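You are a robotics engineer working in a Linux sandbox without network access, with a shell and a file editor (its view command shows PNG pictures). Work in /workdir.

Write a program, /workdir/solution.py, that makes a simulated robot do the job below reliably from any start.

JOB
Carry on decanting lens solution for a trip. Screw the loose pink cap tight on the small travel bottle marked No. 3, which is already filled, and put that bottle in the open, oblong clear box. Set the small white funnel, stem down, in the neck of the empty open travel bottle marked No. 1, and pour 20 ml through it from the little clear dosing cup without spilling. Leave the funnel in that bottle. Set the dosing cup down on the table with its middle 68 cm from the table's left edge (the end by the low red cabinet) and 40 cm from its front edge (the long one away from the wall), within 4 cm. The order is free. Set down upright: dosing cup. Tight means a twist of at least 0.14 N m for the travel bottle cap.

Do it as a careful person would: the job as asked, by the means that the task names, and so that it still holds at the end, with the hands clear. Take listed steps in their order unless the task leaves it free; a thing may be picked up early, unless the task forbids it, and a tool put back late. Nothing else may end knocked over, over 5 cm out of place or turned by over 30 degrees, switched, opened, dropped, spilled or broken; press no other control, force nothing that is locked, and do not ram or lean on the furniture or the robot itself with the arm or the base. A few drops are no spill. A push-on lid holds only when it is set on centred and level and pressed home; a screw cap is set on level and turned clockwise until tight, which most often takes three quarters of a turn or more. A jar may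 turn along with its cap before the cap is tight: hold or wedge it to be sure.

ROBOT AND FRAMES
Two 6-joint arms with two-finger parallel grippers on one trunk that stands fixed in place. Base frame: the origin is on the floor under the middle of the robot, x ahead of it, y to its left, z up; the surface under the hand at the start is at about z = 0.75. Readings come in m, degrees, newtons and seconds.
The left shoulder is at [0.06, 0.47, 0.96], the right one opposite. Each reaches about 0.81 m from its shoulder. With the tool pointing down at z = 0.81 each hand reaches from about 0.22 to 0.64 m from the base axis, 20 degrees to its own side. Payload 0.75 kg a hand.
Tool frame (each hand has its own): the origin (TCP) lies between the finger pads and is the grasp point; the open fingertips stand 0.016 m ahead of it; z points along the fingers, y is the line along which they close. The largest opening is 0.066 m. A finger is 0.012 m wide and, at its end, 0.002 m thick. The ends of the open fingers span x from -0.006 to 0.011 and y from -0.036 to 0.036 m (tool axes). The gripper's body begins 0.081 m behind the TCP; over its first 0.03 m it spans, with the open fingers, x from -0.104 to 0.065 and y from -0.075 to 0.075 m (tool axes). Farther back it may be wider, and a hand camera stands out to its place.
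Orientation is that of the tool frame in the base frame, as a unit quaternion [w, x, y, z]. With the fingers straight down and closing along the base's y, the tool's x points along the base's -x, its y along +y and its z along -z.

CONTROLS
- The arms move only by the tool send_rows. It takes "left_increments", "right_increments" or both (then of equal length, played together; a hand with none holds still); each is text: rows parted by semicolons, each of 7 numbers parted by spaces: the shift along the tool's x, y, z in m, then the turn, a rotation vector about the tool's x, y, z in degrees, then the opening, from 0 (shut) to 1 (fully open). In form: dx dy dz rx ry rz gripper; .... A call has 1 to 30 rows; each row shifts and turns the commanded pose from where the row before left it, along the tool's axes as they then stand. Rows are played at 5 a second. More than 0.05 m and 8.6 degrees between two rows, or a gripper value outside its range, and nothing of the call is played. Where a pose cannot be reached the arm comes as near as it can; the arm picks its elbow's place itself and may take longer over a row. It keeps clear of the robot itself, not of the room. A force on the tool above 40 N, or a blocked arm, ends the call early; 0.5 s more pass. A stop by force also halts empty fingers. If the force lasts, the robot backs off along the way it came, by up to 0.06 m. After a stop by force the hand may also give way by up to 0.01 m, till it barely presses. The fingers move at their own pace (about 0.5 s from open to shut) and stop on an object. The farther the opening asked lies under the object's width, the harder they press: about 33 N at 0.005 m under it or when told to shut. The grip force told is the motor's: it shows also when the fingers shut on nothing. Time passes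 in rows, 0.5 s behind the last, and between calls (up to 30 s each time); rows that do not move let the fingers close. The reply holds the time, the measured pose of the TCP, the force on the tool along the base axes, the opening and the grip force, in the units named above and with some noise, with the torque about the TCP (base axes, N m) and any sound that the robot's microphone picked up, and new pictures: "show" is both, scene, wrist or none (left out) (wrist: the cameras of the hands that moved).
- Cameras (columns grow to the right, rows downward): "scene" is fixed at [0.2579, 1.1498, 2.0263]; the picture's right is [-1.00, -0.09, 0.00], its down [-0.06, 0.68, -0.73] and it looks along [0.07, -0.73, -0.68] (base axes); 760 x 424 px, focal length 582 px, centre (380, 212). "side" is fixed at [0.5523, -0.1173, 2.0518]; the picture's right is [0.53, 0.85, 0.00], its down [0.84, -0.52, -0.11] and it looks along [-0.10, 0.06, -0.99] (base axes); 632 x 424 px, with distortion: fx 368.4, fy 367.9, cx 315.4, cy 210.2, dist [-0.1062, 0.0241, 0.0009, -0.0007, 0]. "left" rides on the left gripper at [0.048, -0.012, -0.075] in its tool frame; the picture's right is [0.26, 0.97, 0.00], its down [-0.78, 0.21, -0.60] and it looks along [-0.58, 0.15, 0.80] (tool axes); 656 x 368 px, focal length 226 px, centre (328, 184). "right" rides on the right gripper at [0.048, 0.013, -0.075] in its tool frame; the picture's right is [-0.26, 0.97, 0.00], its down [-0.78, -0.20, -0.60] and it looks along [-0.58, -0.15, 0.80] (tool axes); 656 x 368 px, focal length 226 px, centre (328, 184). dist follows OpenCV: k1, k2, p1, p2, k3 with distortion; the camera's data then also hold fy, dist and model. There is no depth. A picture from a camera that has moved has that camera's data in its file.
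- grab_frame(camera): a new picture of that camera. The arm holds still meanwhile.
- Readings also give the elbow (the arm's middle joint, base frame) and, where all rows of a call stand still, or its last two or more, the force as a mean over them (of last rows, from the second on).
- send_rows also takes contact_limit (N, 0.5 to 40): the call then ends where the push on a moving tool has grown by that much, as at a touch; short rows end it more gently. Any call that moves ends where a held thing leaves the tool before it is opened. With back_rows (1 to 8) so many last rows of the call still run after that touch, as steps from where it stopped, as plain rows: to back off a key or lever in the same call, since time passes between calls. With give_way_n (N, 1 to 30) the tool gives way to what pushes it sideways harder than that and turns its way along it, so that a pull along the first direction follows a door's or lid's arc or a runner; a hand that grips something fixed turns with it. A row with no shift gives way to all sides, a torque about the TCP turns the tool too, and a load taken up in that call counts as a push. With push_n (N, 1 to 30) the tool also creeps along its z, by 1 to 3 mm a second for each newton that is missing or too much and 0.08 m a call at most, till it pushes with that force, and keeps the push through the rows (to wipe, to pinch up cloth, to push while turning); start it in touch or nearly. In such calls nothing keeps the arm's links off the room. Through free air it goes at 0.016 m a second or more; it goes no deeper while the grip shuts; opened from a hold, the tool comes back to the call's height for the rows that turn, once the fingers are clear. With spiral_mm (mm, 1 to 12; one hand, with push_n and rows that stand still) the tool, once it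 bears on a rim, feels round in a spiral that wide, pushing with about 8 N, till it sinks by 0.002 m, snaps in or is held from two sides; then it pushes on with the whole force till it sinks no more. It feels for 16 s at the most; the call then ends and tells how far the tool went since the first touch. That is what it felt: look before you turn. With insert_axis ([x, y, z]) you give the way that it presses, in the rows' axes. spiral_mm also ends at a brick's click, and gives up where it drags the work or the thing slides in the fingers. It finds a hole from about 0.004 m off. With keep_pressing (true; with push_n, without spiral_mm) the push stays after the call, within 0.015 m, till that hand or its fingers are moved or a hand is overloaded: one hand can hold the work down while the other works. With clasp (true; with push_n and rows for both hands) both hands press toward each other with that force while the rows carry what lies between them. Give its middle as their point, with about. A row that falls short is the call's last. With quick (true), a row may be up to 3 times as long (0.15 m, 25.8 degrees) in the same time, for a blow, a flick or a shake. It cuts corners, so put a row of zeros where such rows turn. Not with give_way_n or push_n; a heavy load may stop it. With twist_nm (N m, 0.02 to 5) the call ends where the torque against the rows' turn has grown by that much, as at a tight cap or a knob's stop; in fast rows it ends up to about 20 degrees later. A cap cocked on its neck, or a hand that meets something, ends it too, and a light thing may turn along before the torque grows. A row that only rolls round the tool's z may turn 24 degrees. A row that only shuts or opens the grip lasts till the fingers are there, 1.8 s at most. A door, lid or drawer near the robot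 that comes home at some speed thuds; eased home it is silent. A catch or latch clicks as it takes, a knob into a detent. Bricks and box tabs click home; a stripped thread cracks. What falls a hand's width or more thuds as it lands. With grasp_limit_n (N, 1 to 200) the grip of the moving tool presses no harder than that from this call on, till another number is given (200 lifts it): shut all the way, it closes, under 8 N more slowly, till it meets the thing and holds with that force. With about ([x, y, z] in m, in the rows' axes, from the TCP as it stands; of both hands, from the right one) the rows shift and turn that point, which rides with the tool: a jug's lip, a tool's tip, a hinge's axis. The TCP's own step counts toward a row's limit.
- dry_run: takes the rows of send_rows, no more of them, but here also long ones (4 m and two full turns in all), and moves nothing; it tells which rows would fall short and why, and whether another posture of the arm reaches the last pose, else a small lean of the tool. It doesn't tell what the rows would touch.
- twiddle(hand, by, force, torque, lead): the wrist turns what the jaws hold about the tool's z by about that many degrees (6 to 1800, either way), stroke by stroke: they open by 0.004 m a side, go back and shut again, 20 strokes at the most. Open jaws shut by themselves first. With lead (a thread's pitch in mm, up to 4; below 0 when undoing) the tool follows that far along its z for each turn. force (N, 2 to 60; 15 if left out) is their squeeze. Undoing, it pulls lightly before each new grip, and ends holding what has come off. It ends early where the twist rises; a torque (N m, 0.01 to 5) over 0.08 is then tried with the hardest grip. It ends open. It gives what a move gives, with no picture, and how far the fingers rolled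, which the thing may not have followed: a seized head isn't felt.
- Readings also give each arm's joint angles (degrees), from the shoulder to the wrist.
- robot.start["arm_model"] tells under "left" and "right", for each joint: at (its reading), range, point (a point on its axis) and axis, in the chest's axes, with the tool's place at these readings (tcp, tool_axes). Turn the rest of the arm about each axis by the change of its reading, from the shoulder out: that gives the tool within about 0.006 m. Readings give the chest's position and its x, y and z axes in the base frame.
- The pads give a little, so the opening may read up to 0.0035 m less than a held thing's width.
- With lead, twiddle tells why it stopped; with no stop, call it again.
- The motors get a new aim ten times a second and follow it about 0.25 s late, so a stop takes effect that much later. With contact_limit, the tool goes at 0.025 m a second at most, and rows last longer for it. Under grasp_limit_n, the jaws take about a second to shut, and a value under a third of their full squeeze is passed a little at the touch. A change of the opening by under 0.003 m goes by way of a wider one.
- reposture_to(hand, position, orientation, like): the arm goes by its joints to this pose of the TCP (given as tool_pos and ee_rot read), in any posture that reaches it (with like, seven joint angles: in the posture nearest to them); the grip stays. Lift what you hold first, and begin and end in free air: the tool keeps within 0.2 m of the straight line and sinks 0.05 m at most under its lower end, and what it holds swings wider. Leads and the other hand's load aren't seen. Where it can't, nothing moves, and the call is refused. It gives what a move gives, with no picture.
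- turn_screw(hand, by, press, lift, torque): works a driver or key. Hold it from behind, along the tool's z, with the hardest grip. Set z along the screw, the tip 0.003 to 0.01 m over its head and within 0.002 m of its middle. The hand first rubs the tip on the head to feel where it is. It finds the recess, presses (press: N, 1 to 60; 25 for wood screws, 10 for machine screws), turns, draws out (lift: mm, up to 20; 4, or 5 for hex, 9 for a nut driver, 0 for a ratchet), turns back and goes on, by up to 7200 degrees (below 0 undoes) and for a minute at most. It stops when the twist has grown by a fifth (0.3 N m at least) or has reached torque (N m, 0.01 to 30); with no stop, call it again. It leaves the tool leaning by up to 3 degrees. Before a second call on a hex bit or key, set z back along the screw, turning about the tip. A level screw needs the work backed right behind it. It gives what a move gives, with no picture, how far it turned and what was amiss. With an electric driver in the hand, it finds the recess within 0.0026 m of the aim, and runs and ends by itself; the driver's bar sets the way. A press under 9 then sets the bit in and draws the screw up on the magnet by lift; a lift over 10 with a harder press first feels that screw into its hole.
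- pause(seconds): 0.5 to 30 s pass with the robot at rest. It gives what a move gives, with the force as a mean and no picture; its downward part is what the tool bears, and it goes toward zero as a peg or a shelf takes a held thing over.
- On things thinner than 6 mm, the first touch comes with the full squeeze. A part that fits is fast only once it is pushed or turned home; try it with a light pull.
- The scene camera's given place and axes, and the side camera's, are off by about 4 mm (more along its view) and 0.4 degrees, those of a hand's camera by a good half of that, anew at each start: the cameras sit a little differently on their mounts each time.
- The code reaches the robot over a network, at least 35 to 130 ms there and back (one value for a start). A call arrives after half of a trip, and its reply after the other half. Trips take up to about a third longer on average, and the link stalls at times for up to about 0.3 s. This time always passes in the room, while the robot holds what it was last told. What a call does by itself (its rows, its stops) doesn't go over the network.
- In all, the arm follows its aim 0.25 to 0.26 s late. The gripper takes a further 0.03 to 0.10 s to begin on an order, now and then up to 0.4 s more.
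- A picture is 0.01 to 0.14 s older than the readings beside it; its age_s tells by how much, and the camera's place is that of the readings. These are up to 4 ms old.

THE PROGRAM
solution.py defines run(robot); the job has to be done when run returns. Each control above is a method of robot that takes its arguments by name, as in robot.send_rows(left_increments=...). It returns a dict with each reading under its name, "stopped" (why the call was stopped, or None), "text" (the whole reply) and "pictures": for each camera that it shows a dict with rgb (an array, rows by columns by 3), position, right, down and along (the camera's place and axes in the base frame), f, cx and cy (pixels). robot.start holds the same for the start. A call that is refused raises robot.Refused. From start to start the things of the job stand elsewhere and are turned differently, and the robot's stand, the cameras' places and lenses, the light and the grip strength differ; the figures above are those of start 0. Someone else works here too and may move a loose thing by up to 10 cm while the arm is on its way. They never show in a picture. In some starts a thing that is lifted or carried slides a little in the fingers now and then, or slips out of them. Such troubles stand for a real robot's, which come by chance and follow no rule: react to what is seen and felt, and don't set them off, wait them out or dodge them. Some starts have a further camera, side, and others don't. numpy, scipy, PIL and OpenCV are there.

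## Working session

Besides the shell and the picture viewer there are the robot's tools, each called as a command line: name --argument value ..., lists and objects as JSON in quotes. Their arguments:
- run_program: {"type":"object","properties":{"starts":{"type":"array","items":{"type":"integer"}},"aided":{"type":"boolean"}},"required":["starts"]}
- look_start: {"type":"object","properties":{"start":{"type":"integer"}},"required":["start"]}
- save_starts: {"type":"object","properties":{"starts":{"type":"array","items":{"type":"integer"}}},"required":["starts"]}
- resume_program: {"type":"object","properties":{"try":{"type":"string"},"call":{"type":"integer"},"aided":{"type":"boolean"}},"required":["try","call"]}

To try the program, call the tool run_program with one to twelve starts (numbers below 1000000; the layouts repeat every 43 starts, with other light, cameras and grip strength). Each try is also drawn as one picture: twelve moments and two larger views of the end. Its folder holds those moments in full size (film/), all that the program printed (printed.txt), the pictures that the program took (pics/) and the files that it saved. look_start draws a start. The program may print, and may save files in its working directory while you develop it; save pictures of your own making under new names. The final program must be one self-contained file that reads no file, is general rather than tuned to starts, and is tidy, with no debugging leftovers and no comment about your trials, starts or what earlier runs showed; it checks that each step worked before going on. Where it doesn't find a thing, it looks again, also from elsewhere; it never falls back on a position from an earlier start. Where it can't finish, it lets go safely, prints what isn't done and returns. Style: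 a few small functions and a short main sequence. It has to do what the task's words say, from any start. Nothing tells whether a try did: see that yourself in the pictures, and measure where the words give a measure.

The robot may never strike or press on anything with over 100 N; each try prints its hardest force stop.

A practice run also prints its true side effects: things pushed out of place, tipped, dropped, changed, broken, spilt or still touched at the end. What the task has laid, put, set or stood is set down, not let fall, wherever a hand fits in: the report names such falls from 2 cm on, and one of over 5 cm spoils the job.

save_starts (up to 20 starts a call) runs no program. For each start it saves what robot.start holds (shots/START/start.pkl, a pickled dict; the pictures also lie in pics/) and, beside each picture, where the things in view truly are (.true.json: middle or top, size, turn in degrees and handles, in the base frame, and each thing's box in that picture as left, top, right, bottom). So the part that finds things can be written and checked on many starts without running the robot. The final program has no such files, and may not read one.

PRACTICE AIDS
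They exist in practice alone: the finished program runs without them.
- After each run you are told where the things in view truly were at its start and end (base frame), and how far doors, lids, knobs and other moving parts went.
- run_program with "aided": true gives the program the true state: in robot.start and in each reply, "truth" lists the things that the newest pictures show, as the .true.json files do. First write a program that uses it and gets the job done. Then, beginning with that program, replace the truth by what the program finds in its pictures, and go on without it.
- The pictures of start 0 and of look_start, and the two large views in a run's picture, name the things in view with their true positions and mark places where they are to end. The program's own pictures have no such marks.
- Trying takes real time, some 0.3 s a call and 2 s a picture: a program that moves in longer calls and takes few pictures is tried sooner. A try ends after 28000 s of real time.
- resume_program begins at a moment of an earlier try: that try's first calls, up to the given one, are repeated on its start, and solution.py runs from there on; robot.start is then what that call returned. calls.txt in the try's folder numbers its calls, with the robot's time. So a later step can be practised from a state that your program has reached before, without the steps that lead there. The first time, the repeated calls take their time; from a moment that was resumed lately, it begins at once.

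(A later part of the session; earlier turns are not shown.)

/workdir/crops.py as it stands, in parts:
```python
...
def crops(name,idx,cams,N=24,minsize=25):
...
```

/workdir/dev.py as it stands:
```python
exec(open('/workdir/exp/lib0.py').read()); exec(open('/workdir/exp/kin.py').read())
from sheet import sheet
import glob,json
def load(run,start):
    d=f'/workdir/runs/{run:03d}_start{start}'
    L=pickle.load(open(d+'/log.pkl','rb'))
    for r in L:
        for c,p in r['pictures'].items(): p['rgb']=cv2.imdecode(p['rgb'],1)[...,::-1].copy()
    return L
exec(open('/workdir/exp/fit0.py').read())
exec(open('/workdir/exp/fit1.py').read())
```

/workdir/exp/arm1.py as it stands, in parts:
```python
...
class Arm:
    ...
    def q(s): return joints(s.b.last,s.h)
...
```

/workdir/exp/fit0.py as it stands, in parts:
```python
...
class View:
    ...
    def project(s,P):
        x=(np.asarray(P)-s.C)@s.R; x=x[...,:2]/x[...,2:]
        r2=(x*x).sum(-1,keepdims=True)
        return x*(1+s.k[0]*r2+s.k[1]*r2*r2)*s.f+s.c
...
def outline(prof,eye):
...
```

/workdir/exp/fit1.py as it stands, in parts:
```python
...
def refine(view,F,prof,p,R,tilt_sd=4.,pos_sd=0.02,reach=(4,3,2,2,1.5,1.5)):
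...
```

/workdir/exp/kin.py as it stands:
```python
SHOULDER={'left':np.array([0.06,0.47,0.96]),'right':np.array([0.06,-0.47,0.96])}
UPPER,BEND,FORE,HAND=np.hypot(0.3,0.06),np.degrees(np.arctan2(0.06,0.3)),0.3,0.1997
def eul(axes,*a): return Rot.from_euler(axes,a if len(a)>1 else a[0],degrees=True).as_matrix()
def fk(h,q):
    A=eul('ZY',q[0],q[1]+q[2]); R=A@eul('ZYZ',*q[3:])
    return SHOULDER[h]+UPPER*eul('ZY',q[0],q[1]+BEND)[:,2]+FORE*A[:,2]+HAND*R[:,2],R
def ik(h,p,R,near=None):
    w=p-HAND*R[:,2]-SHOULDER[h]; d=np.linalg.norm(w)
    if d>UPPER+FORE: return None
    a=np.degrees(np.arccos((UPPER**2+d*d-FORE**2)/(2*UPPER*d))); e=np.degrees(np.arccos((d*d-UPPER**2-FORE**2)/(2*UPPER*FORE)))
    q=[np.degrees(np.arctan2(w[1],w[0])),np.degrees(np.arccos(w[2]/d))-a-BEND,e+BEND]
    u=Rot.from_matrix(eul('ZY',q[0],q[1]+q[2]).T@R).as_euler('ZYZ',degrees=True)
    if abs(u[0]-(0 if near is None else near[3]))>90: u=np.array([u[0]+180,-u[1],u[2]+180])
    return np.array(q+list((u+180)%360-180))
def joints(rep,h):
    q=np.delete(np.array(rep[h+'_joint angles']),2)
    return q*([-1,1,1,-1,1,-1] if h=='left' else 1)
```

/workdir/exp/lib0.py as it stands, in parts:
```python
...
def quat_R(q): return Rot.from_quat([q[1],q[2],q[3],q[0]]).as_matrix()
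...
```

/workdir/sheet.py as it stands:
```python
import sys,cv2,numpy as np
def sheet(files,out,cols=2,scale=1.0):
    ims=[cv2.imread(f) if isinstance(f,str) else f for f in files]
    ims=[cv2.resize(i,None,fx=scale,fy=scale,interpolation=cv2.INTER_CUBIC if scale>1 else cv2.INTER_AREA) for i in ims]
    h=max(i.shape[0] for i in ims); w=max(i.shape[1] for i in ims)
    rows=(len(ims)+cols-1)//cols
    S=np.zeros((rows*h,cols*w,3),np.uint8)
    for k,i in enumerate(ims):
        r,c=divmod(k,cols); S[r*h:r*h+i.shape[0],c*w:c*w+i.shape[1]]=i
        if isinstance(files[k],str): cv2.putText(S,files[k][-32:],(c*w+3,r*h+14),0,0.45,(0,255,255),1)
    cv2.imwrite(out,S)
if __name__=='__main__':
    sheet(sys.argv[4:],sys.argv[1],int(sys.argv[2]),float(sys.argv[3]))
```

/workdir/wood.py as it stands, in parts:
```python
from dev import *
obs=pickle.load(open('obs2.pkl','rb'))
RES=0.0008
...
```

View /workdir/v/a.png

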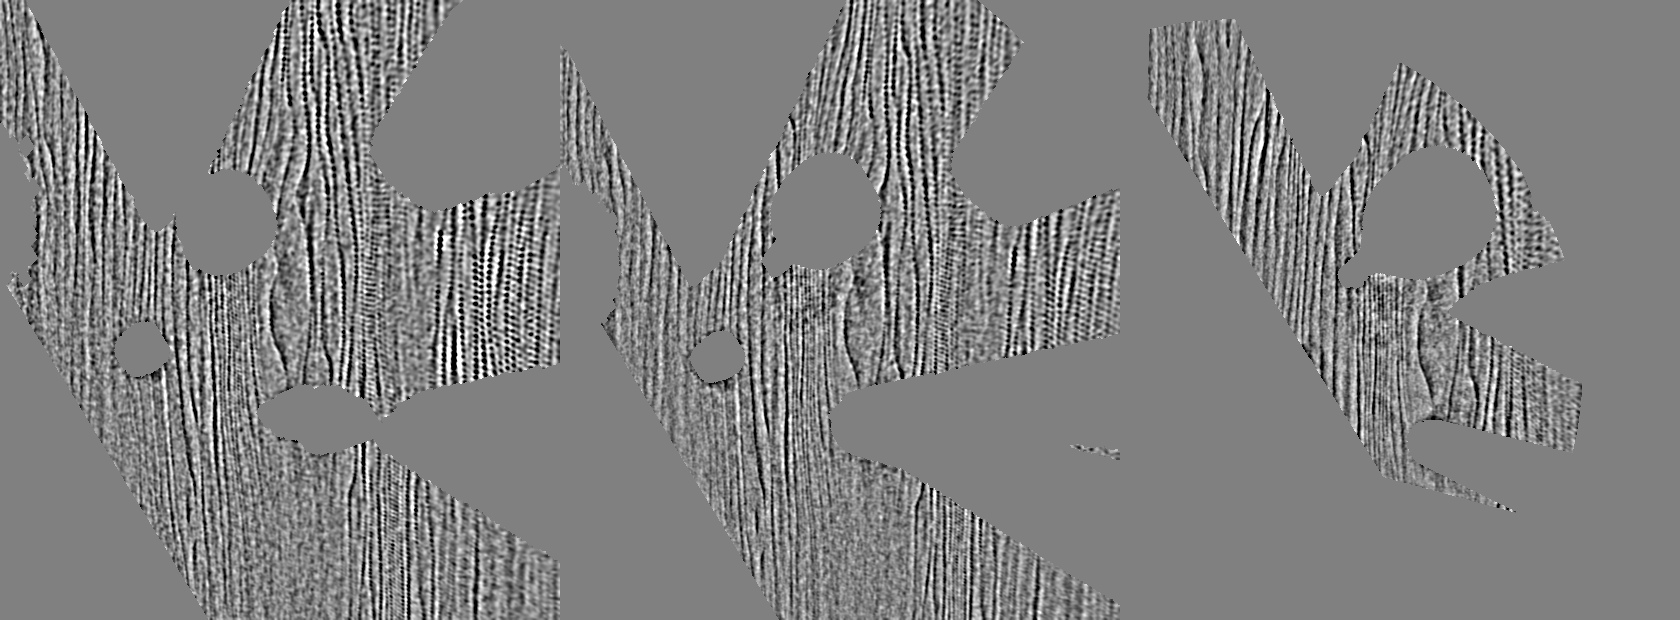

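```bash
cd /workdir; cat > cal2.py <<'E'
from dev import *
from scipy.spatial import cKDTree
obs=[o for o in pickle.load(open('obs2.pkl','rb')) if o['I']['rms']<0.5 and o['I']['score']>0.45]
PAR={'cap':(lambda x:[(x[0],0),(x[0],x[1]-1),(x[0]-.5,x[1])],[13,22,0]),
 'cup':(lambda x:[(x[0],0),(x[1],x[2])],[16,21,42,0]),
 'funnel':(lambda x:[(x[0],0),(x[1],x[2]),(x[3],x[4]),(x[5],x[6])],[5.2,6.3,24.7,24.5,51,25.4,56,0]),
 'bottle':(lambda x:[(x[0],0),(x[1],2),(x[1],x[2]),(x[3],x[4]),(x[5],x[6]),(x[5],x[7])],[16,17,52.6,16,55.7,9.4,62,79.5,0])}
X={k:np.array(v[1],float) for k,v in PAR.items()}
def levers(q):
    a,b,c=np.sin(np.radians([q[1]+BEND,q[1]+q[2],q[1]+q[2]+q[4]])); return np.array([0,0.5*a+0.4*b+0.1*c,0.4*b+0.1*c,0,c*0.5,0])
arms=sorted({(o['st'],o['hand']) for o in obs}); K={a:np.zeros(18) for a in arms}
def predicted(o,x):
    h=o['hand']; q=o['qq']; p,R=fk(h,q+x[:6]+x[6:12]*levers(q))
    E=R@Rot.from_rotvec(x[15:18],degrees=True).as_matrix()@o['tR'].T
    return o['tp']+E.T@(o['p0']-p-R@x[12:15]/1e3),E.T[:,2]
for o in obs: o['qq']=ik(o['hand'],o['tp'],o['tR'],o['q'])
for it in range(4):
    for o in obs:
        mk=PAR[o['kind']][0]; x=X[o['kind']]; v=o['v']; I=o['I']; m=I['uv']+I['e'][:,None]*I['n']
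        def resid(x,p=o['p'],R=o['R']):
            P,N=outline(np.array(mk(x))/1e3,R.T@(v.C-p)); uv=v.project(p+P@R.T); n=((N@R.T)@v.R)[:,:2]; n/=np.linalg.norm(n,axis=1,keepdims=True)
            j=cKDTree(uv).query(m)[1]; return ((m-uv[j])*n[j]).sum(1)-x[-1]
        r=resid(x); Jx=np.array([(resid(x+d)-resid(x-d))/0.4 for d in np.eye(len(x))*0.2]).T
        W=I['W']; f=lambda D:-((v.project(W+D)-v.project(W))*I['n']).sum(1)
        J=np.array([f(d*1e-5)*100 for d in np.eye(3)]+[f(np.cross(d,W-o['p'])*1e-5)*1e5*np.pi/180 for d in ([0,1,0],[-1,0,0])]).T
        w=np.sqrt(I['wt']/(1+(I['e']/.7)**2))/0.3/2
        N=J*w[:,None]*[.7,.7,.7,.3,.3]; S=np.linalg.inv(np.linalg.cholesky(np.eye(len(w))+N@N.T))*w
        A=np.c_[S@r,S@Jx,S@J]; o['lin']=np.linalg.qr(A)[1]
    kinds=list(X); idx=np.cumsum([0]+[len(X[k]) for k in kinds])
    def dpose(o,k):
        p,ax=predicted(o,k); return np.r_[(p-o['p'])*1e3,np.degrees(ax[:2]-o['R'][:2,2])]
    def res(z):
        out=[]
        for o in obs:
            i=kinds.index(o['kind']); a=arms.index((o['st'],o['hand']))
            out.append(o['lin']@np.r_[1,z[idx[i]:idx[i+1]],dpose(o,z[idx[-1]+18*a:][:18])])
        out.append(z[:idx[-1]]*0.5); out.append(z[idx[-1]:]/np.tile([4]*6+[2]*6+[1.2]*3+[.2]*3,len(arms)))
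        return np.concatenate(out)
    s=least_squares(res,np.r_[np.zeros(idx[-1]),np.concatenate([K[a] for a in arms])],max_nfev=6)
    for i,k in enumerate(kinds): X[k]+=s.x[idx[i]:idx[i+1]]
    for i,a in enumerate(arms): K[a]=s.x[idx[-1]+18*i:][:18]
    for o in obs:
        o['p'],o['R'],o['I']=refine(o['v'],o['F'],np.array(PAR[o['kind']][0](X[o['kind']]))/1e3,o['p'],o['R'],tilt_sd=20,pos_sd=.1,reach=(2,2,1.5))
for k in X: print(k,np.round(PAR[k][0](X[k]),1).tolist(),X[k][-1].round(2))
for a in arms: x=K[a]; print(a,x[:6].round(1),x[[7,8,10]].round(1),x[12:].round(1))
for o in obs:
    if o['st']==0 or o['hand']=='left': print(o['st'],o['tag'].ljust(18),dpose(o,K[o['st'],o['hand']]).round(1),round(o['I']['rms'],2))
E
time python3 cal2.py
```

```text
cap [[12.6, 0.0], [12.6, 21.4], [12.1, 22.4]] 0.16
cup [[15.5, 0.0], [20.4, 40.4]] 0.37
funnel [[4.9, 0.0], [6.0, 24.8], [24.5, 51.0], [25.3, 56.0]] 0.43
bottle [[15.7, 0.0], [16.6, 2.0], [16.6, 52.2], [15.7, 55.0], [9.2, 60.6], [9.2, 78.5]] 0.52
(0, 'left') [-1.1  1.8 -1.8  5.   2.7 -0.4] [-1.   0.4  0.9] [-1.1  0.5  0.9  0.3  0.  -0. ]
(0, 'right') [-0.5  2.2 -1.7  0.3  1.6  1. ] [-1.7  1.6 -0.4] [ 0.5 -1.7  1.3 -0.1 -0.2  0. ]
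(2, 'left') [-1.6  0.9 -0.5  4.1 -0.5 -4. ] [-0.3  0.5  0.2] [-1.8 -1.2  0.9  0.1 -0.  -0. ]
(2, 'right') [-1.   0.9 -1.3  1.8  1.3  1. ] [-0.1  1.5  1. ] [ 0.8  0.6 -0.2  0.1 -0.2  0. ]
0 cup 0 0 0.14       [ 0.6  1.7 -3.1 -0.4 -0.4] 0.11
0 cup 0 0 0.05       [ 0.4  1.3 -1.3 -0.2 -0.4] 0.18
0 cup 0 -90 0.05     [-0.7  1.8 -0.7  0.4 -0.5] 0.19
0 cup 0 90 0.05      [-0.  -0.1 -1.   0.2  0.1] 0.24
0 cup 25 0 0.06      [ 0.2  1.8 -0.9 -0.  -0.4] 0.23
0 cup 50 0 0.07      [ 2.2  1.9 -0.7  0.7 -0.2] 0.26
0 cup 50 60 0.1      [ 0.1  0.6 -0.8  1.   0.1] 0.21
0 cup 55 110 0.12    [ 1.1  0.3 -1.1 -0.6  0.1] 0.23
0 cup 55 0 0.12      [ 3.6  2.4 -1.7  1.1 -0. ] 0.26
0 cup 0 0 0.16       [ 0.5  2.  -3.7  0.1 -0.4] 0.12
0 b1 0 0 0.14        [ 1.7  0.3 -6.4  0.5  0.2] 0.37
0 b1 0 0 0.075       [ 2.1  0.1 -2.9  0.3  0.2] 0.41
0 b1 25 0 0.09       [ 2.3  1.2 -2.3  0.9  0.8] 0.34
0 b1 45 0 0.1        [ 4.3 -0.7 -1.3  2.1  3. ] 0.42
0 b1 25 0 0.2        [ 3.5  3.5 -6.3  0.2  0.3] 0.32
0 cap 0 0 0.25       [ 0.6 -0.9 -5.9  0.3  0.2] 0.16
0 cap 0 0 0.12       [ 0.7  0.9 -1.7 -0.6  0.8] 0.17
0 cap 0 0 0.04       [0.9 2.1 0.1 0.  0. ] 0.13
0 cap 0 -90 0.05     [ 0.2  1.5 -0.5  0.7 -0.3] 0.13
0 cap 0 90 0.05      [1.7 1.1 1.6 2.  1.8] 0.21
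0 cap 0 0 0.2        [ 0.8 -0.2 -4.2 -0.1  0.7] 0.23
0 funnel 0 0 0.15    [ 1.2 -1.  -2.9  0.9 -1. ] 0.1
0 funnel 25 0 0.08   [ 2.5  0.2 -1.3  0.  -0.2] 0.28
0 funnel 20 0 0.17   [ 2.4 -1.4 -4.  -0.  -0. ] 0.15
0 b3 10 0 0.16       [ 1.9 -4.4 -3.6 -0.3  0.1] 0.31
0 b3 10 0 0.075      [ 1.8 -3.5 -3.4  0.6 -0.2] 0.34
0 b3 25 0 0.09       [ 0.7 -2.1 -2.9  1.5 -0.6] 0.39
0 b3 45 0 0.1        [ 1.1 -0.8 -2.1  6.4 -1.5] 0.38
0 b3 55 0 0.1        [ 6.  -0.4 -1.1 -0.1 -0.2] 0.37
0 b3 25 0 0.2        [ 2.  -1.6 -2.8  4.9 -0.9] 0.37
2 cap 0 0 0.25       [-0.1 -0.5 -0.6 -0.9  0.8] 0.23
2 cap 0 0 0.12       [ 0.3 -0.6 -2.6  0.1  0.3] 0.1
2 cap 0 0 0.04       [ 0.2 -0.4 -1.8  0.8 -0.5] 0.18
2 cap 0 -90 0.05     [ 0.4  0.6 -1.8  0.  -0. ] 0.13
2 cap 0 90 0.05      [-0.3 -0.3 -0.6  0.9  1.1] 0.28
2 cap 0 0 0.2        [ 0.4 -0.9 -2.4 -0.4  0.5] 0.19
2 funnel 0 0 0.15    [ 1.  -0.7 -2.2 -0.2  0.3] 0.11
2 funnel 25 0 0.08   [ 1.9 -0.6 -0.7 -0.1 -0. ] 0.24
2 funnel 45 0 0.09   [ 2.2 -0.7  0.3  0.1 -0.4] 0.39
2 funnel 20 0 0.17   [ 1.9 -1.4 -1.8 -0.1  0.3] 0.15
2 b3 10 0 0.16       [ 2.  -0.8 -5.6  0.  -0.4] 0.43
2 b3 10 0 0.075      [ 1.2 -0.2 -2.8  0.2 -0.1] 0.38
2 b3 25 0 0.09       [ 1.4 -0.4 -3.8  2.3 -0.8] 0.38
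2 b3 45 0 0.1        [ 0.6 -2.3 -2.8  6.2 -1.7] 0.32
2 b3 55 0 0.1        [ 7.7 -1.6 -2.8 -4.3  1. ] 0.38
2 b3 25 0 0.2        [ 2.8 -1.6 -5.5  0.9 -0.6] 0.33
real	0m11.864s
user	0m16.028s
sys	0m0.182s
```

```bash
cd /workdir; cat > tips.py <<'E'
from dev import *
def tips(rgb,side):
    r=rgb[...,0].astype(np.float32)
    if side=='right': r=r[:,::-1]
    out=[]
    for (u,v),dirs in (((255,116),[(1,0.),(0.3,-1)]),((401,154),[(-1,-0.45),(0.3,-1)])):
        w=cv2.resize(r[v-20:v+20,u-20:u+20],None,fx=4,fy=4,interpolation=cv2.INTER_CUBIC)
        lo,hi=np.percentile(w,[4,60]); m=(w<(lo+hi)/2).astype(np.uint8)
        y,x=np.nonzero(m); P=(np.c_[x,y]+.5)/4-.5+[u-20,v-20]
        out.append(P[np.argmax(P@([1,-1] if u<300 else [-.3,-1]))])
    return np.array(out),r
A={'left':[],'right':[]}; crops=[]
for s in range(33):
    st=pickle.load(open(f'shots/{s}/start.pkl','rb'))
    for h in A:
        t,r=tips(st['pictures'][h]['rgb'],h); A[h].append(t.ravel())
        if s in(0,2): 
            print(s,h,t.ravel()); crops.append(cv2.resize(st['pictures'][h]['rgb'][95:195,230:430,::-1],None,fx=3,fy=3,interpolation=cv2.INTER_CUBIC))
            v=View(st['pictures'][h]); p=np.array(st[h+'_tool_pos']); R=quat_R(st[h+'_ee_rot']); print('  cam',R.T@(v.C-p),(R.T@v.R).T.ravel())
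for h in A: a=np.array(A[h]); print(h,np.median(a,0),np.percentile(a,[10,90],axis=0).round(1))
for st in (0,2):
  L=load(5,st)
  for h in A:
    mx=np.max([r['pictures'][h]['rgb'] for r in L[1:] if h in r['pictures']][:4],axis=0); print(st,h,tips(mx,h)[0].ravel())
sheet(crops,'v/a.png',2)
E
python3 tips.py
```

```text
0 left [252.875 115.625 400.875 153.125]
  cam [ 0.0484 -0.0129 -0.0758] [ 0.2538  0.9673  0.0021 -0.7757  0.2048 -0.597  -0.5779  0.1499  0.8022]
0 right [247.875 116.625 400.375 154.875]
  cam [ 0.0482  0.0125 -0.0755] [-0.2573  0.9663 -0.0002 -0.7744 -0.2063 -0.5982 -0.5781 -0.1537  0.8014]
2 left [262.125  95.625 407.875 151.625]
  cam [ 0.0485 -0.0132 -0.076 ] [ 0.2549  0.967   0.0013 -0.7745  0.2049 -0.5985 -0.579   0.1516  0.8011]
2 right [255.625 116.875 403.375 154.125]
  cam [ 0.0481  0.0127 -0.0755] [-0.2568  0.9665  0.0012 -0.7745 -0.2051 -0.5984 -0.5781 -0.1546  0.8012]
left [253.875 114.125 401.875 151.875] [[250.  109.7 398.3 148. ]
 [264.3 118.9 407.8 155.2]]
right [254.625 114.875 402.875 152.375] [[248.2 109.3 397.2 149.4]
 [258.1 118.8 406.3 154.9]]
0 left [252.625 115.375 401.125 152.875]
0 right [247.875 116.625 400.375 154.875]
2 left [256.125 113.625 407.875 151.625]
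2 right [255.375 116.875 403.375 154.125]
```

View /workdir/v/a.png

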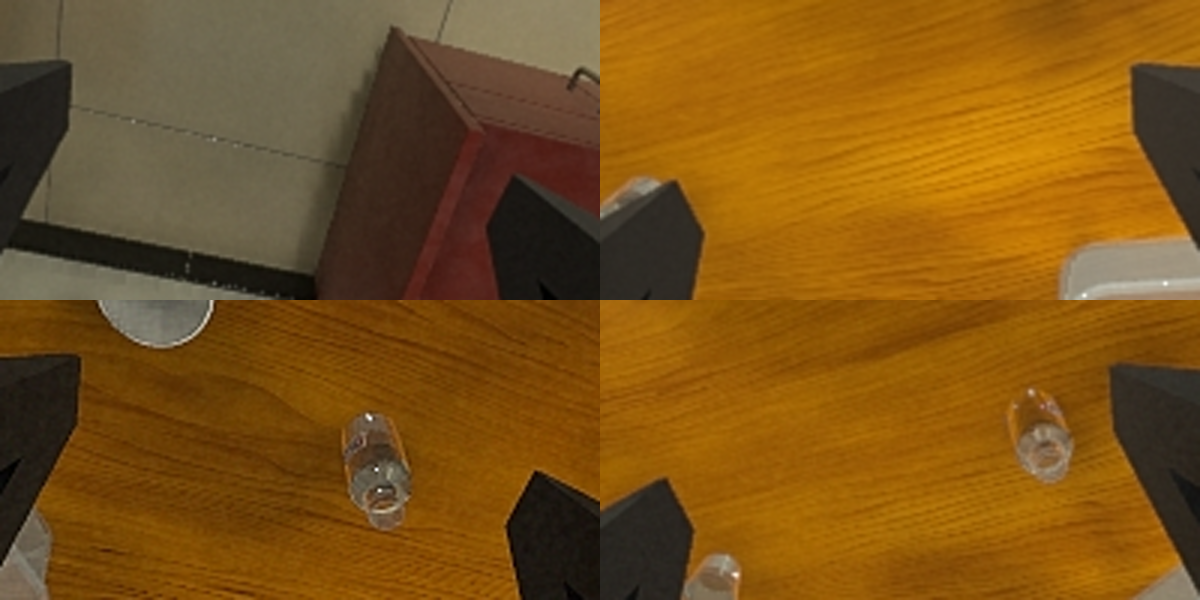

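```bash
cd /workdir; mkdir -p src; cat > src/a_head.py <<'E'
"""Cap and pack the filled travel bottle, fill the empty one through the funnel, park the cup.

The wood has almost no blue in it, so clear, white and pink things stand out in the blue
channel, and their outlines are fitted there. Every sighting also calibrates the joint
readings, so that the hands go where the cameras see things. Lengths are in m, angles in degrees.
"""
from collections import namedtuple

import cv2
import numpy as np
from scipy.ndimage import map_coordinates
from scipy.optimize import least_squares
from scipy.spatial.transform import Rotation

TABLE = 0.75
UP = np.array([0.0, 0.0, 1.0])
ORIGIN = np.zeros(3)

# Outlines of the round things as (radius, height), from the foot up.
CAP = np.array([(12.8, 0), (12.8, 21.4), (12.3, 22)]) / 1000
CUP = np.array([(15.5, 0), (20.4, 41)]) / 1000
FUNNEL = np.array([(4.9, 0), (6, 24.8), (24.5, 51), (25.3, 56)]) / 1000
BOTTLE = np.array([(15.7, 0), (16.7, 2), (16.7, 52.4), (15.7, 55.2), (9.3, 61), (9.3, 79)]) / 1000


class Trouble(Exception):
    """A step did not work out."""


E
cat > src/b_arm.py <<'E'
# ---------------------------------------------------------------- geometry

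def about_y(degrees):
    c, s = np.cos(np.radians(degrees)), np.sin(np.radians(degrees))
    return np.array([[c, 0, s], [0, 1, 0], [-s, 0, c]])


def about_z(degrees):
    c, s = np.cos(np.radians(degrees)), np.sin(np.radians(degrees))
    return np.array([[c, -s, 0], [s, c, 0], [0, 0, 1]])


def unit(v):
    return v / np.linalg.norm(v, axis=-1, keepdims=True)


def apart(a, b):
    """The level distance between two places."""
    return float(np.hypot(a[0] - b[0], a[1] - b[1]))


def angle(a, b):
    return float(np.degrees(np.arccos(np.clip(unit(a) @ unit(b), -1, 1))))


def on_table(xy, height=0.0):
    return np.array([xy[0], xy[1], TABLE + height])


class Pose(namedtuple("Pose", "origin axes")):
    def place(self, local):
        return self.origin + np.asarray(local) @ self.axes.T

    def local(self, place):
        return (np.asarray(place) - self.origin) @ self.axes

    def then(self, other):
        return Pose(self.place(other.origin), self.axes @ other.axes)

    def to(self, other):
        """The other pose as seen from this one."""
        return Pose(self.local(other.origin), self.axes.T @ other.axes)


# ---------------------------------------------------------------- arms

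UPPER_ARM, FOREARM, HAND = np.array([0.06, 0.0, 0.3]), 0.3, 0.1997
JOINT_LOW = np.array([-170, -100, 32, -170, -100, -172])
JOINT_HIGH = np.array([170, 67, 172, 170, 120, 172])
JOINT_SLACK = np.array([0.2, 1.4, 0.9, 0.4, 0.5, 0.4])  # taken up by friction where a joint reverses


def leaning(tilt, roll=0.0):
    """The vertical in the axes of a tool that leans outward from straight down and is rolled."""
    return (about_y(180 - tilt) @ about_z(roll))[2]


class Arm:
    """One arm. Its joints are heading, shoulder, elbow, forearm roll, wrist and tool roll."""

    def __init__(self, robot, side, readings):
        self.robot, self.side, self.readings = robot, side, readings
        self.shoulder = np.array([0.06, 0.47 if side == "left" else -0.47, 0.96])
        self.offsets = np.zeros(6)  # true joint angles less their readings
        self.mount = np.zeros(3)  # the camera's true place less its given one, in tool axes
        self.aim = self.joints()
        self.direction = np.zeros(6)
        self.opening = 1.0
        self.synced = False

    def read(self, name):
        return self.readings[f"{self.side}_{name}"]

    def chain(self, q):
        fore = about_z(q[0]) @ about_y(q[1] + q[2])
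        axes = fore @ about_z(q[3]) @ about_y(q[4]) @ about_z(q[5])
        elbow = self.shoulder + about_z(q[0]) @ about_y(q[1]) @ UPPER_ARM
        return Pose(elbow + FOREARM * fore[:, 2] + HAND * axes[:, 2], axes)

    def read_pose(self):
        axes = Rotation.from_quat(np.roll(self.read("ee_rot"), -1)).as_matrix()
        return Pose(np.array(self.read("tool_pos")), axes)

    def joints(self):
        """The joint readings, sharpened with the finer reading of the tool's place."""
        q = np.delete(self.read("joint angles"), 2) * ([-1, 1, 1, -1, 1, -1] if self.side == "left" else 1)
        at = self.chain(q).origin
        slopes = np.array([self.chain(q + step).origin - at for step in np.eye(6)]).T
        return q + np.linalg.lstsq(slopes, self.read("tool_pos") - at, rcond=None)[0]

    def pose(self):
        """Where the tool truly is."""
        return self.chain(self.joints() + self.offsets)

    def posture(self, place, up, point=ORIGIN, roll=None):
        """Joint readings that bring a point of the tool to a place with its direction `up` vertical.

        With `roll` the last joint is set and the forearm levels the tool. Without it the forearm
        stays unrolled, which lets the wrist pass through straight. None if it is out of reach.
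        """
        tilt = angle(up, -UP)
        q = np.zeros(6)
        q[0] = np.degrees(np.arctan2(*(place - self.shoulder)[1::-1]))
        q[5] = np.degrees(np.arctan2(up[1], -up[0])) if roll is None else roll
        axes = about_z(q[0]) @ about_y(180 - tilt) @ about_z(q[5])
        wrist = place - axes @ (point + HAND * UP) - self.shoulder
        span = min(np.linalg.norm(wrist), 0.595)
        bend = np.degrees(np.arccos(span / 0.606))
        q[1:3] = angle(wrist, UP) - bend - 11, 2 * bend + 11
        q[4] = 180 - tilt - q[1] - q[2]
        free = [0, 1, 2, 4, 5] if roll is None else [0, 1, 2, 3, 4]

        def miss(q):
            tool = self.chain(q + self.offsets)
            return np.r_[tool.place(point) - place, 0.2 * (tool.axes @ up - UP)]

        for _ in range(12):
            error = miss(q)
            if np.linalg.norm(error) < 1e-5:
                return q if np.all((JOINT_LOW < q) & (q < JOINT_HIGH)) else None
            slopes = np.array([miss(q + 0.01 * np.eye(6)[j]) - error for j in free]).T / 0.01
            q[free] -= np.clip(np.linalg.lstsq(slopes, error, rcond=None)[0], -15, 15)
        return None

    def call(self, control, **arguments):
        reply = getattr(self.robot, control)(**arguments)
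        self.readings.update(reply)
        if reply["stopped"] or "short" in reply["text"] or "push_n" in arguments or control == "twiddle":
            self.aim, self.direction, self.synced = self.joints(), np.zeros(6), False
        return reply

    def rows(self, steps, **options):
        """Play steps given as shift and turn in tool axes."""
        text = "; ".join(" ".join(f"{v:.6f}" for v in (*step, self.opening)) for step in steps)
        return self.call("send_rows", **{f"{self.side}_increments": text}, **options)

    def sync(self):
        """Make the robot's own aim known again by naming it outright."""
        goal = self.aim * [1, 1, 1, abs(self.aim[3]) > 1.5, 1, 1]
        tool = self.chain(goal)
        like = np.insert(goal * ([-1, 1, 1, -1, 1, -1] if self.side == "left" else 1), 2, 0)
        self.call("reposture_to", hand=self.side, position=tool.origin.tolist(), like=like.tolist(),
                  orientation=np.roll(Rotation.from_matrix(tool.axes).as_quat(), 1).tolist())
        self.aim, self.synced = goal, True

    def follow(self, aims, speed):
        """Lead the aim through joint positions, starting and ending softly."""
        aims = np.array([self.aim, *aims])
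        tools = [self.chain(q) for q in aims]
        lengths = [max(np.linalg.norm(a.origin - b.origin), 0.006 * np.abs(p - q).max(), 1e-6)
                   for a, b, p, q in zip(tools, tools[1:], aims, aims[1:])]
        marks = np.r_[0, np.cumsum(lengths)]
        for part in np.array_split(np.linspace(0, marks[-1], 201), 1 + int(marks[-1] / (3.4 * speed))):
            count = int(np.ceil(1.5 * (part[-1] - part[0]) / (0.2 * speed)))
            t = np.arange(1, count + 1) / count
            steps = []
            for mark in part[0] + (part[-1] - part[0]) * t * t * (3 - 2 * t):
                q = np.array([np.interp(mark, marks, column) for column in aims.T])
                if abs(q[4]) < 2.5 and mark < marks[-1]:
                    q[4] = np.copysign(2.5, q[4])  # the robot's own solver sticks at a straight wrist
                step = self.chain(self.aim).to(self.chain(q))
                steps.append([*step.origin, *Rotation.from_matrix(step.axes).as_rotvec(degrees=True)])
                self.aim = q
            reply = self.rows(steps + [np.zeros(6)])
            if reply["stopped"] or "short" in reply["text"]:
                raise Trouble(f"the {self.side} arm was held up: {reply['stopped'] or 'out of reach'}")

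    def glide(self, postures, speed=0.15):
        """Go through postures, taking up the slack of the joints that reverse."""
        now = self.joints()
        lag, aims = self.aim - now, []
        for goal in postures:
            heading = np.sign(goal - now) * (np.abs(goal - now) > 0.06)
            lag = lag + JOINT_SLACK / 2 * np.where(heading != 0, heading - self.direction, 0)
            self.direction = np.where(heading != 0, heading, self.direction)
            aims.append((goal + lag) * [1, 1, 1, goal[3] != 0, 1, 1])
            now = goal
        self.follow(aims, speed)

    def go(self, place, up, point=ORIGIN, roll=None, speed=0.15, within=0.003):
        """Bring a point of the tool to a place along a straight line, and correct what is left."""
        tool = self.pose()
        start, start_up, start_roll = tool.place(point), tool.axes[2], self.aim[5]
        count = int(np.ceil(np.linalg.norm(place - start) / 0.03))
        goal = self.posture(place, up, point, roll)
        if goal is None:
            raise Trouble(f"the {self.side} arm cannot reach {np.round(place, 2)}")
        way = [self.posture(start + t * (place - start), unit(start_up + t * (up - start_up)), point,
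                            None if roll is None else start_roll + t * (roll - start_roll))
               for t in np.arange(1, count) / count] if angle(up, start_up) < 5 else []
        self.glide([q for q in way if q is not None] + [goal], speed)
        for _ in range(8):
            if np.linalg.norm((self.pose().place(point) - place) * [1, 1, 0.6]) < within:
                break
            self.glide([goal], speed)

    def grip(self, width, force=None):
        """Open the fingers to a width, or shut them with a force."""
        self.opening = min(width / 0.066, 1.0)
        self.rows([np.zeros(6)] * 3, **({"grasp_limit_n": force} if force else {}))


E
cat > src/c_vision.py <<'E'
# ---------------------------------------------------------------- pictures

EDGE_BLOOM = 0.4  # pixels by which blur widens a bright thing
FINGERTIPS = np.array([[0.0061, -0.033, 0.0160], [0.0061, 0.033, 0.0160]])

Fit = namedtuple("Fit", "foot axis score")


class View:
    """A picture with its camera and the maps that outlines are fitted to."""

    def __init__(self, picture, camera=None):
        axes = np.transpose([picture["right"], picture["down"], picture["along"]])
        self.camera = camera or Pose(np.array(picture["position"]), axes)
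        self.focal = np.array([picture["f"], picture.get("fy", picture["f"])])
        self.centre = np.array([picture["cx"], picture["cy"]]) - 0.5
        self.dist = picture.get("dist", (0, 0))
        rgb = picture["rgb"].astype(np.float32)
        red, green, blue = cv2.split(cv2.GaussianBlur(rgb, (0, 0), 1.2))
        self.wood = (blue < 0.45 * red) & (green < 0.75 * red) & (green > 0.4 * red) & (red > 35)
        level = np.percentile(red[self.wood], 70) if self.wood.sum() > 500 else 150
        self.rgb = rgb * np.float32(150 / level)
        dark = ((red - blue < 0.12 * level) & (red < 0.42 * level)).astype(np.uint8)
        dark = cv2.dilate(cv2.morphologyEx(dark, cv2.MORPH_OPEN, np.ones((7, 7))), np.ones((7, 7)))
        self.free = np.pad(1 - dark[2:-2, 2:-2], 2).astype(np.float32)  # not hidden by the robot
        self.shade = cv2.GaussianBlur(self.rgb[..., 2], (0, 0), 0.6)
        slope = np.dstack(np.gradient(np.log(cv2.GaussianBlur(self.shade, (0, 0), 0.7) + 15))[::-1])
        self.slope = slope * (self.free / np.sqrt((slope ** 2).sum(2) + 0.05 ** 2))[..., None]

    def stretch(self, x):
        r2 = (x * x).sum(-1, keepdims=True)
        return 1 + self.dist[0] * r2 + self.dist[1] * r2 * r2

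    def project(self, places):
        x = self.camera.local(places)
        x = x[..., :2] / np.maximum(x[..., 2:], 1e-3)
        return x * self.stretch(x) * self.focal + self.centre

    def ray(self, pixels):
        seen = x = (np.asarray(pixels) - self.centre) / self.focal
        for _ in range(5):
            x = seen / self.stretch(x)
        return unit(np.concatenate([x, np.ones_like(x[..., :1])], -1) @ self.camera.axes.T)

    def at_height(self, pixels, z):
        rays = self.ray(pixels)
        return self.camera.origin + rays * (z - self.camera.origin[2]) / rays[..., 2:]


def sample(image, pixels):
    return map_coordinates(image, np.moveaxis(pixels, -1, 0)[::-1], order=1, mode="nearest")


def silhouette(shape, eye):
    """Points and outward normals of a round shape's outline as seen from an eye, in its own axes."""
    sides = np.diff(shape, axis=0)
    slants = np.r_[-np.pi / 2, np.arctan2(-sides[:, 0], sides[:, 1]), np.pi / 2]
    parts, around = [], np.linspace(0, 2 * np.pi, 72, endpoint=False)
    for (r, z), low, high in zip(shape, slants, slants[1:]):
        slant = np.arctan((r - eye[0] * np.cos(around) - eye[1] * np.sin(around)) / (eye[2] - z + 1e-9))
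        parts.append(np.stack(np.broadcast_arrays(r, z, around, slant), 1)[(low <= slant) & (slant <= high)])
    for corner, side, slant in zip(shape, sides, slants[1:]):
        count = 1 + int(np.linalg.norm(side) / 0.0015)
        r, z = (corner + side * (np.arange(count)[:, None] + 0.5) / count).T
        cosine = (r + np.tan(slant) * (z - eye[2])) / (np.hypot(*eye[:2]) + 1e-9)
        for sign in (1, -1):
            turn = np.arctan2(eye[1], eye[0]) + sign * np.arccos(np.clip(cosine, -1, 1))
            parts.append(np.stack(np.broadcast_arrays(r, z, turn, slant), 1)[np.abs(cosine) < 1])
    r, z, turn, slant = np.vstack(parts).T
    points = np.c_[r * np.cos(turn), r * np.sin(turn), z]
    normals = np.c_[np.cos(slant) * np.cos(turn), np.cos(slant) * np.sin(turn), np.sin(slant)]
    levels = np.r_[shape[:, 1], np.linspace(0, shape[-1, 1], 30)]
    along = (levels - eye[2]) / (points[:, 2:] - eye[2] + 1e-9)
    passing = np.hypot(*(eye[i] + along * (points[:, i:i + 1] - eye[i]) for i in (0, 1)))
    outer = (passing - np.interp(levels, shape[:, 1], shape[:, 0])).min(1) > -2e-4
    return points[outer], normals[outer]


def outline(view, shape, foot, axis):
    """The outline of a thing in a view: places, pixels and the pixels' outward normals."""
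    across = unit(np.cross(axis, [0.3, 0.9, 0.1]))
    body = Pose(foot, np.transpose([across, np.cross(axis, across), axis]))
    points, normals = silhouette(shape, body.local(view.camera.origin))
    places = body.place(points)
    pixels = view.project(places)
    keep = np.unique(np.round(pixels / 1.5), axis=0, return_index=True)[1]
    return places[keep], pixels[keep], unit((normals @ body.axes.T @ view.camera.axes)[keep, :2])


def slide(view, shape, foot, axis, span):
    """Shift an outline across the view, at three distances, to where the edges suit it best."""
    fits = []
    sight = foot + axis * shape[:, 1].mean() - view.camera.origin
    for scale in (0.94, 1.0, 1.06):
        tried = foot + sight * (scale - 1)
        _, pixels, normals = outline(view, shape, tried, axis)
        pixel_size = scale * max(sight @ view.camera.axes[:, 2], 0.03) / view.focal[0]
        reach = 1 + int(span / pixel_size)
        inside = np.all((pixels > -reach) & (pixels < np.add(view.shade.shape[::-1], reach - 1)), axis=1)
        slope = np.pad(view.slope, ((2 * reach,) * 2, (2 * reach,) * 2, (0, 0)))
        votes = np.zeros((2 * reach + 1,) * 2)
        for (u, v), normal in zip(np.round(pixels[inside]).astype(int) + reach, normals[inside]):
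            votes -= slope[v:v + 2 * reach + 1, u:u + 2 * reach + 1] @ normal
        shift = np.array(np.unravel_index(votes.argmax(), votes.shape)[::-1]) - reach
        fits.append(Fit(tried + view.camera.axes[:, :2] @ shift * pixel_size, axis, votes.max() / len(pixels)))
    return max(fits, key=lambda fit: fit.score)


def nearest_edges(view, pixels, normals, reach):
    """How far outward of each outline pixel the edge lies, and how clear it is (0 to 1)."""
    steps = np.arange(-reach - 2, reach + 2.01, 0.25)
    shade = sample(view.shade, pixels[:, None] + steps[:, None] * normals[:, None])
    fall, steps = shade[:, :-6] - shade[:, 6:], steps[3:-3]
    clear = np.tanh(fall / (shade[:, 6:] + 15) / 0.6) * np.exp(-0.5 * (steps / reach) ** 2)
    clear *= (fall >= np.roll(fall, 1, 1)) & (fall >= np.roll(fall, -1, 1))
    return steps[clear.argmax(1)] - EDGE_BLOOM, np.clip(clear.max(1), 0, 1) * sample(view.free, pixels)


def snap(view, shape, foot, axis, lean):
    """Draw an outline onto the nearest edges; its axis may change by about `lean` degrees."""
    turned = np.zeros(3)
    stiffness = 2 / np.r_[[0.02] * 3, [np.radians(lean)] * 3]
    for reach in (4, 3, 2, 2, 1.5, 1.5):
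        places, pixels, normals = outline(view, shape, foot, axis)
        gaps, clear = nearest_edges(view, pixels, normals, reach)
        middle = foot + axis * shape[:, 1].mean()
        nudges = [*np.eye(3), *(np.cross(e, places - middle) for e in np.eye(3))]
        slopes = np.array([((view.project(places + 1e-5 * n) - pixels) * normals).sum(1) for n in nudges]).T / 1e-5
        change = np.zeros(6)
        for _ in range(5):
            weights = np.sqrt(clear / (1 + ((gaps - slopes @ change) / (0.3 * reach)) ** 2))
            change = np.linalg.lstsq(np.vstack([slopes * weights[:, None], np.diag(stiffness)]),
                                     np.r_[gaps * weights, stiffness * np.r_[ORIGIN, -turned]], rcond=None)[0]
        turned += change[3:]
        axis = Rotation.from_rotvec(change[3:]).apply(axis)
        foot = middle + change[:3] - axis * shape[:, 1].mean()
    seen = max(sample(view.free, pixels).sum(), 0.5 * len(pixels))
    return Fit(foot, axis, (clear * np.exp(-0.5 * (gaps - slopes @ change) ** 2)).sum() / seen)


def locate(view, shape, foot, axis=UP, span=0.02, lean=2.0):
    """Fit a thing that is within about `span` of where it is expected."""
    for width in (span, 0.004):
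        foot = slide(view, shape, foot, axis, width).foot
    return snap(view, shape, foot, axis, lean)


def fingertip_pixels(pictures, side):
    """The inner corners of the open fingertips: they stay dark while the background changes."""
    red = np.max([picture["rgb"][..., 0] for picture in pictures], axis=0).astype(np.float32)
    red = red if side == "left" else red[:, ::-1]
    corners = []
    for corner, outward in (((234, 96), (1, -1)), ((382, 134), (-0.3, -1))):
        patch = cv2.resize(red[corner[1]:corner[1] + 40, corner[0]:corner[0] + 40], None, fx=4, fy=4)
        dark = np.argwhere(patch < np.percentile(patch, [4, 60]).mean())[:, ::-1] / 4 - 0.375 + corner
        corners.append(dark[np.argmax(dark @ outward)])
    return np.array(corners) if side == "left" else np.array(corners)[::-1] * [-1, 1] + [red.shape[1] - 1, 0]


E
cat > t7.py <<'E'
import pickle
exec(''.join(open(f'src/{f}.py').read() for f in ('a_head','b_arm','c_vision')))
np.set_printoptions(precision=4,suppress=True)
P=[]
for s in range(33):
    st=pickle.load(open(f'shots/{s}/start.pkl','rb'))
    for h in ('left','right'):
        a=Arm(None,h,st); v=View(st['pictures'][h]); v.camera=a.read_pose().to(v.camera)
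        m=np.array([1,1 if h=='left' else -1,1])
        d=v.ray(fingertip_pixels([st['pictures'][h]],h)); p=v.camera.origin+d*((np.array([-.033,.033])-v.camera.origin[1])/d[:,1])[:,None]
        P.append(np.r_[(d*m)[::int(m[1])].ravel(),v.camera.origin*m, (v.camera.axes*m[:,None]*[m[1],1,1]).ravel()])
M=np.median(P,0); print(M)
C=M[6:9]
for d,y in zip(M[:6].reshape(2,3),(-.033,.033)):
    print(C+d*(y-C[1])/d[1], C+d*(0.016-C[2])/d[2])
E
python3 t7.py
```

```text
[-0.3867 -0.2037  0.8991 -0.3608  0.4188  0.8323  0.0478 -0.0127 -0.0758
  0.2561 -0.7756 -0.577   0.9667  0.2053  0.1532 -0.0003 -0.5969  0.8022]
[ 0.0092 -0.033   0.0138] [ 0.0083 -0.0335  0.016 ]
[0.0084 0.033  0.015 ] [0.008  0.0335 0.016 ]
```

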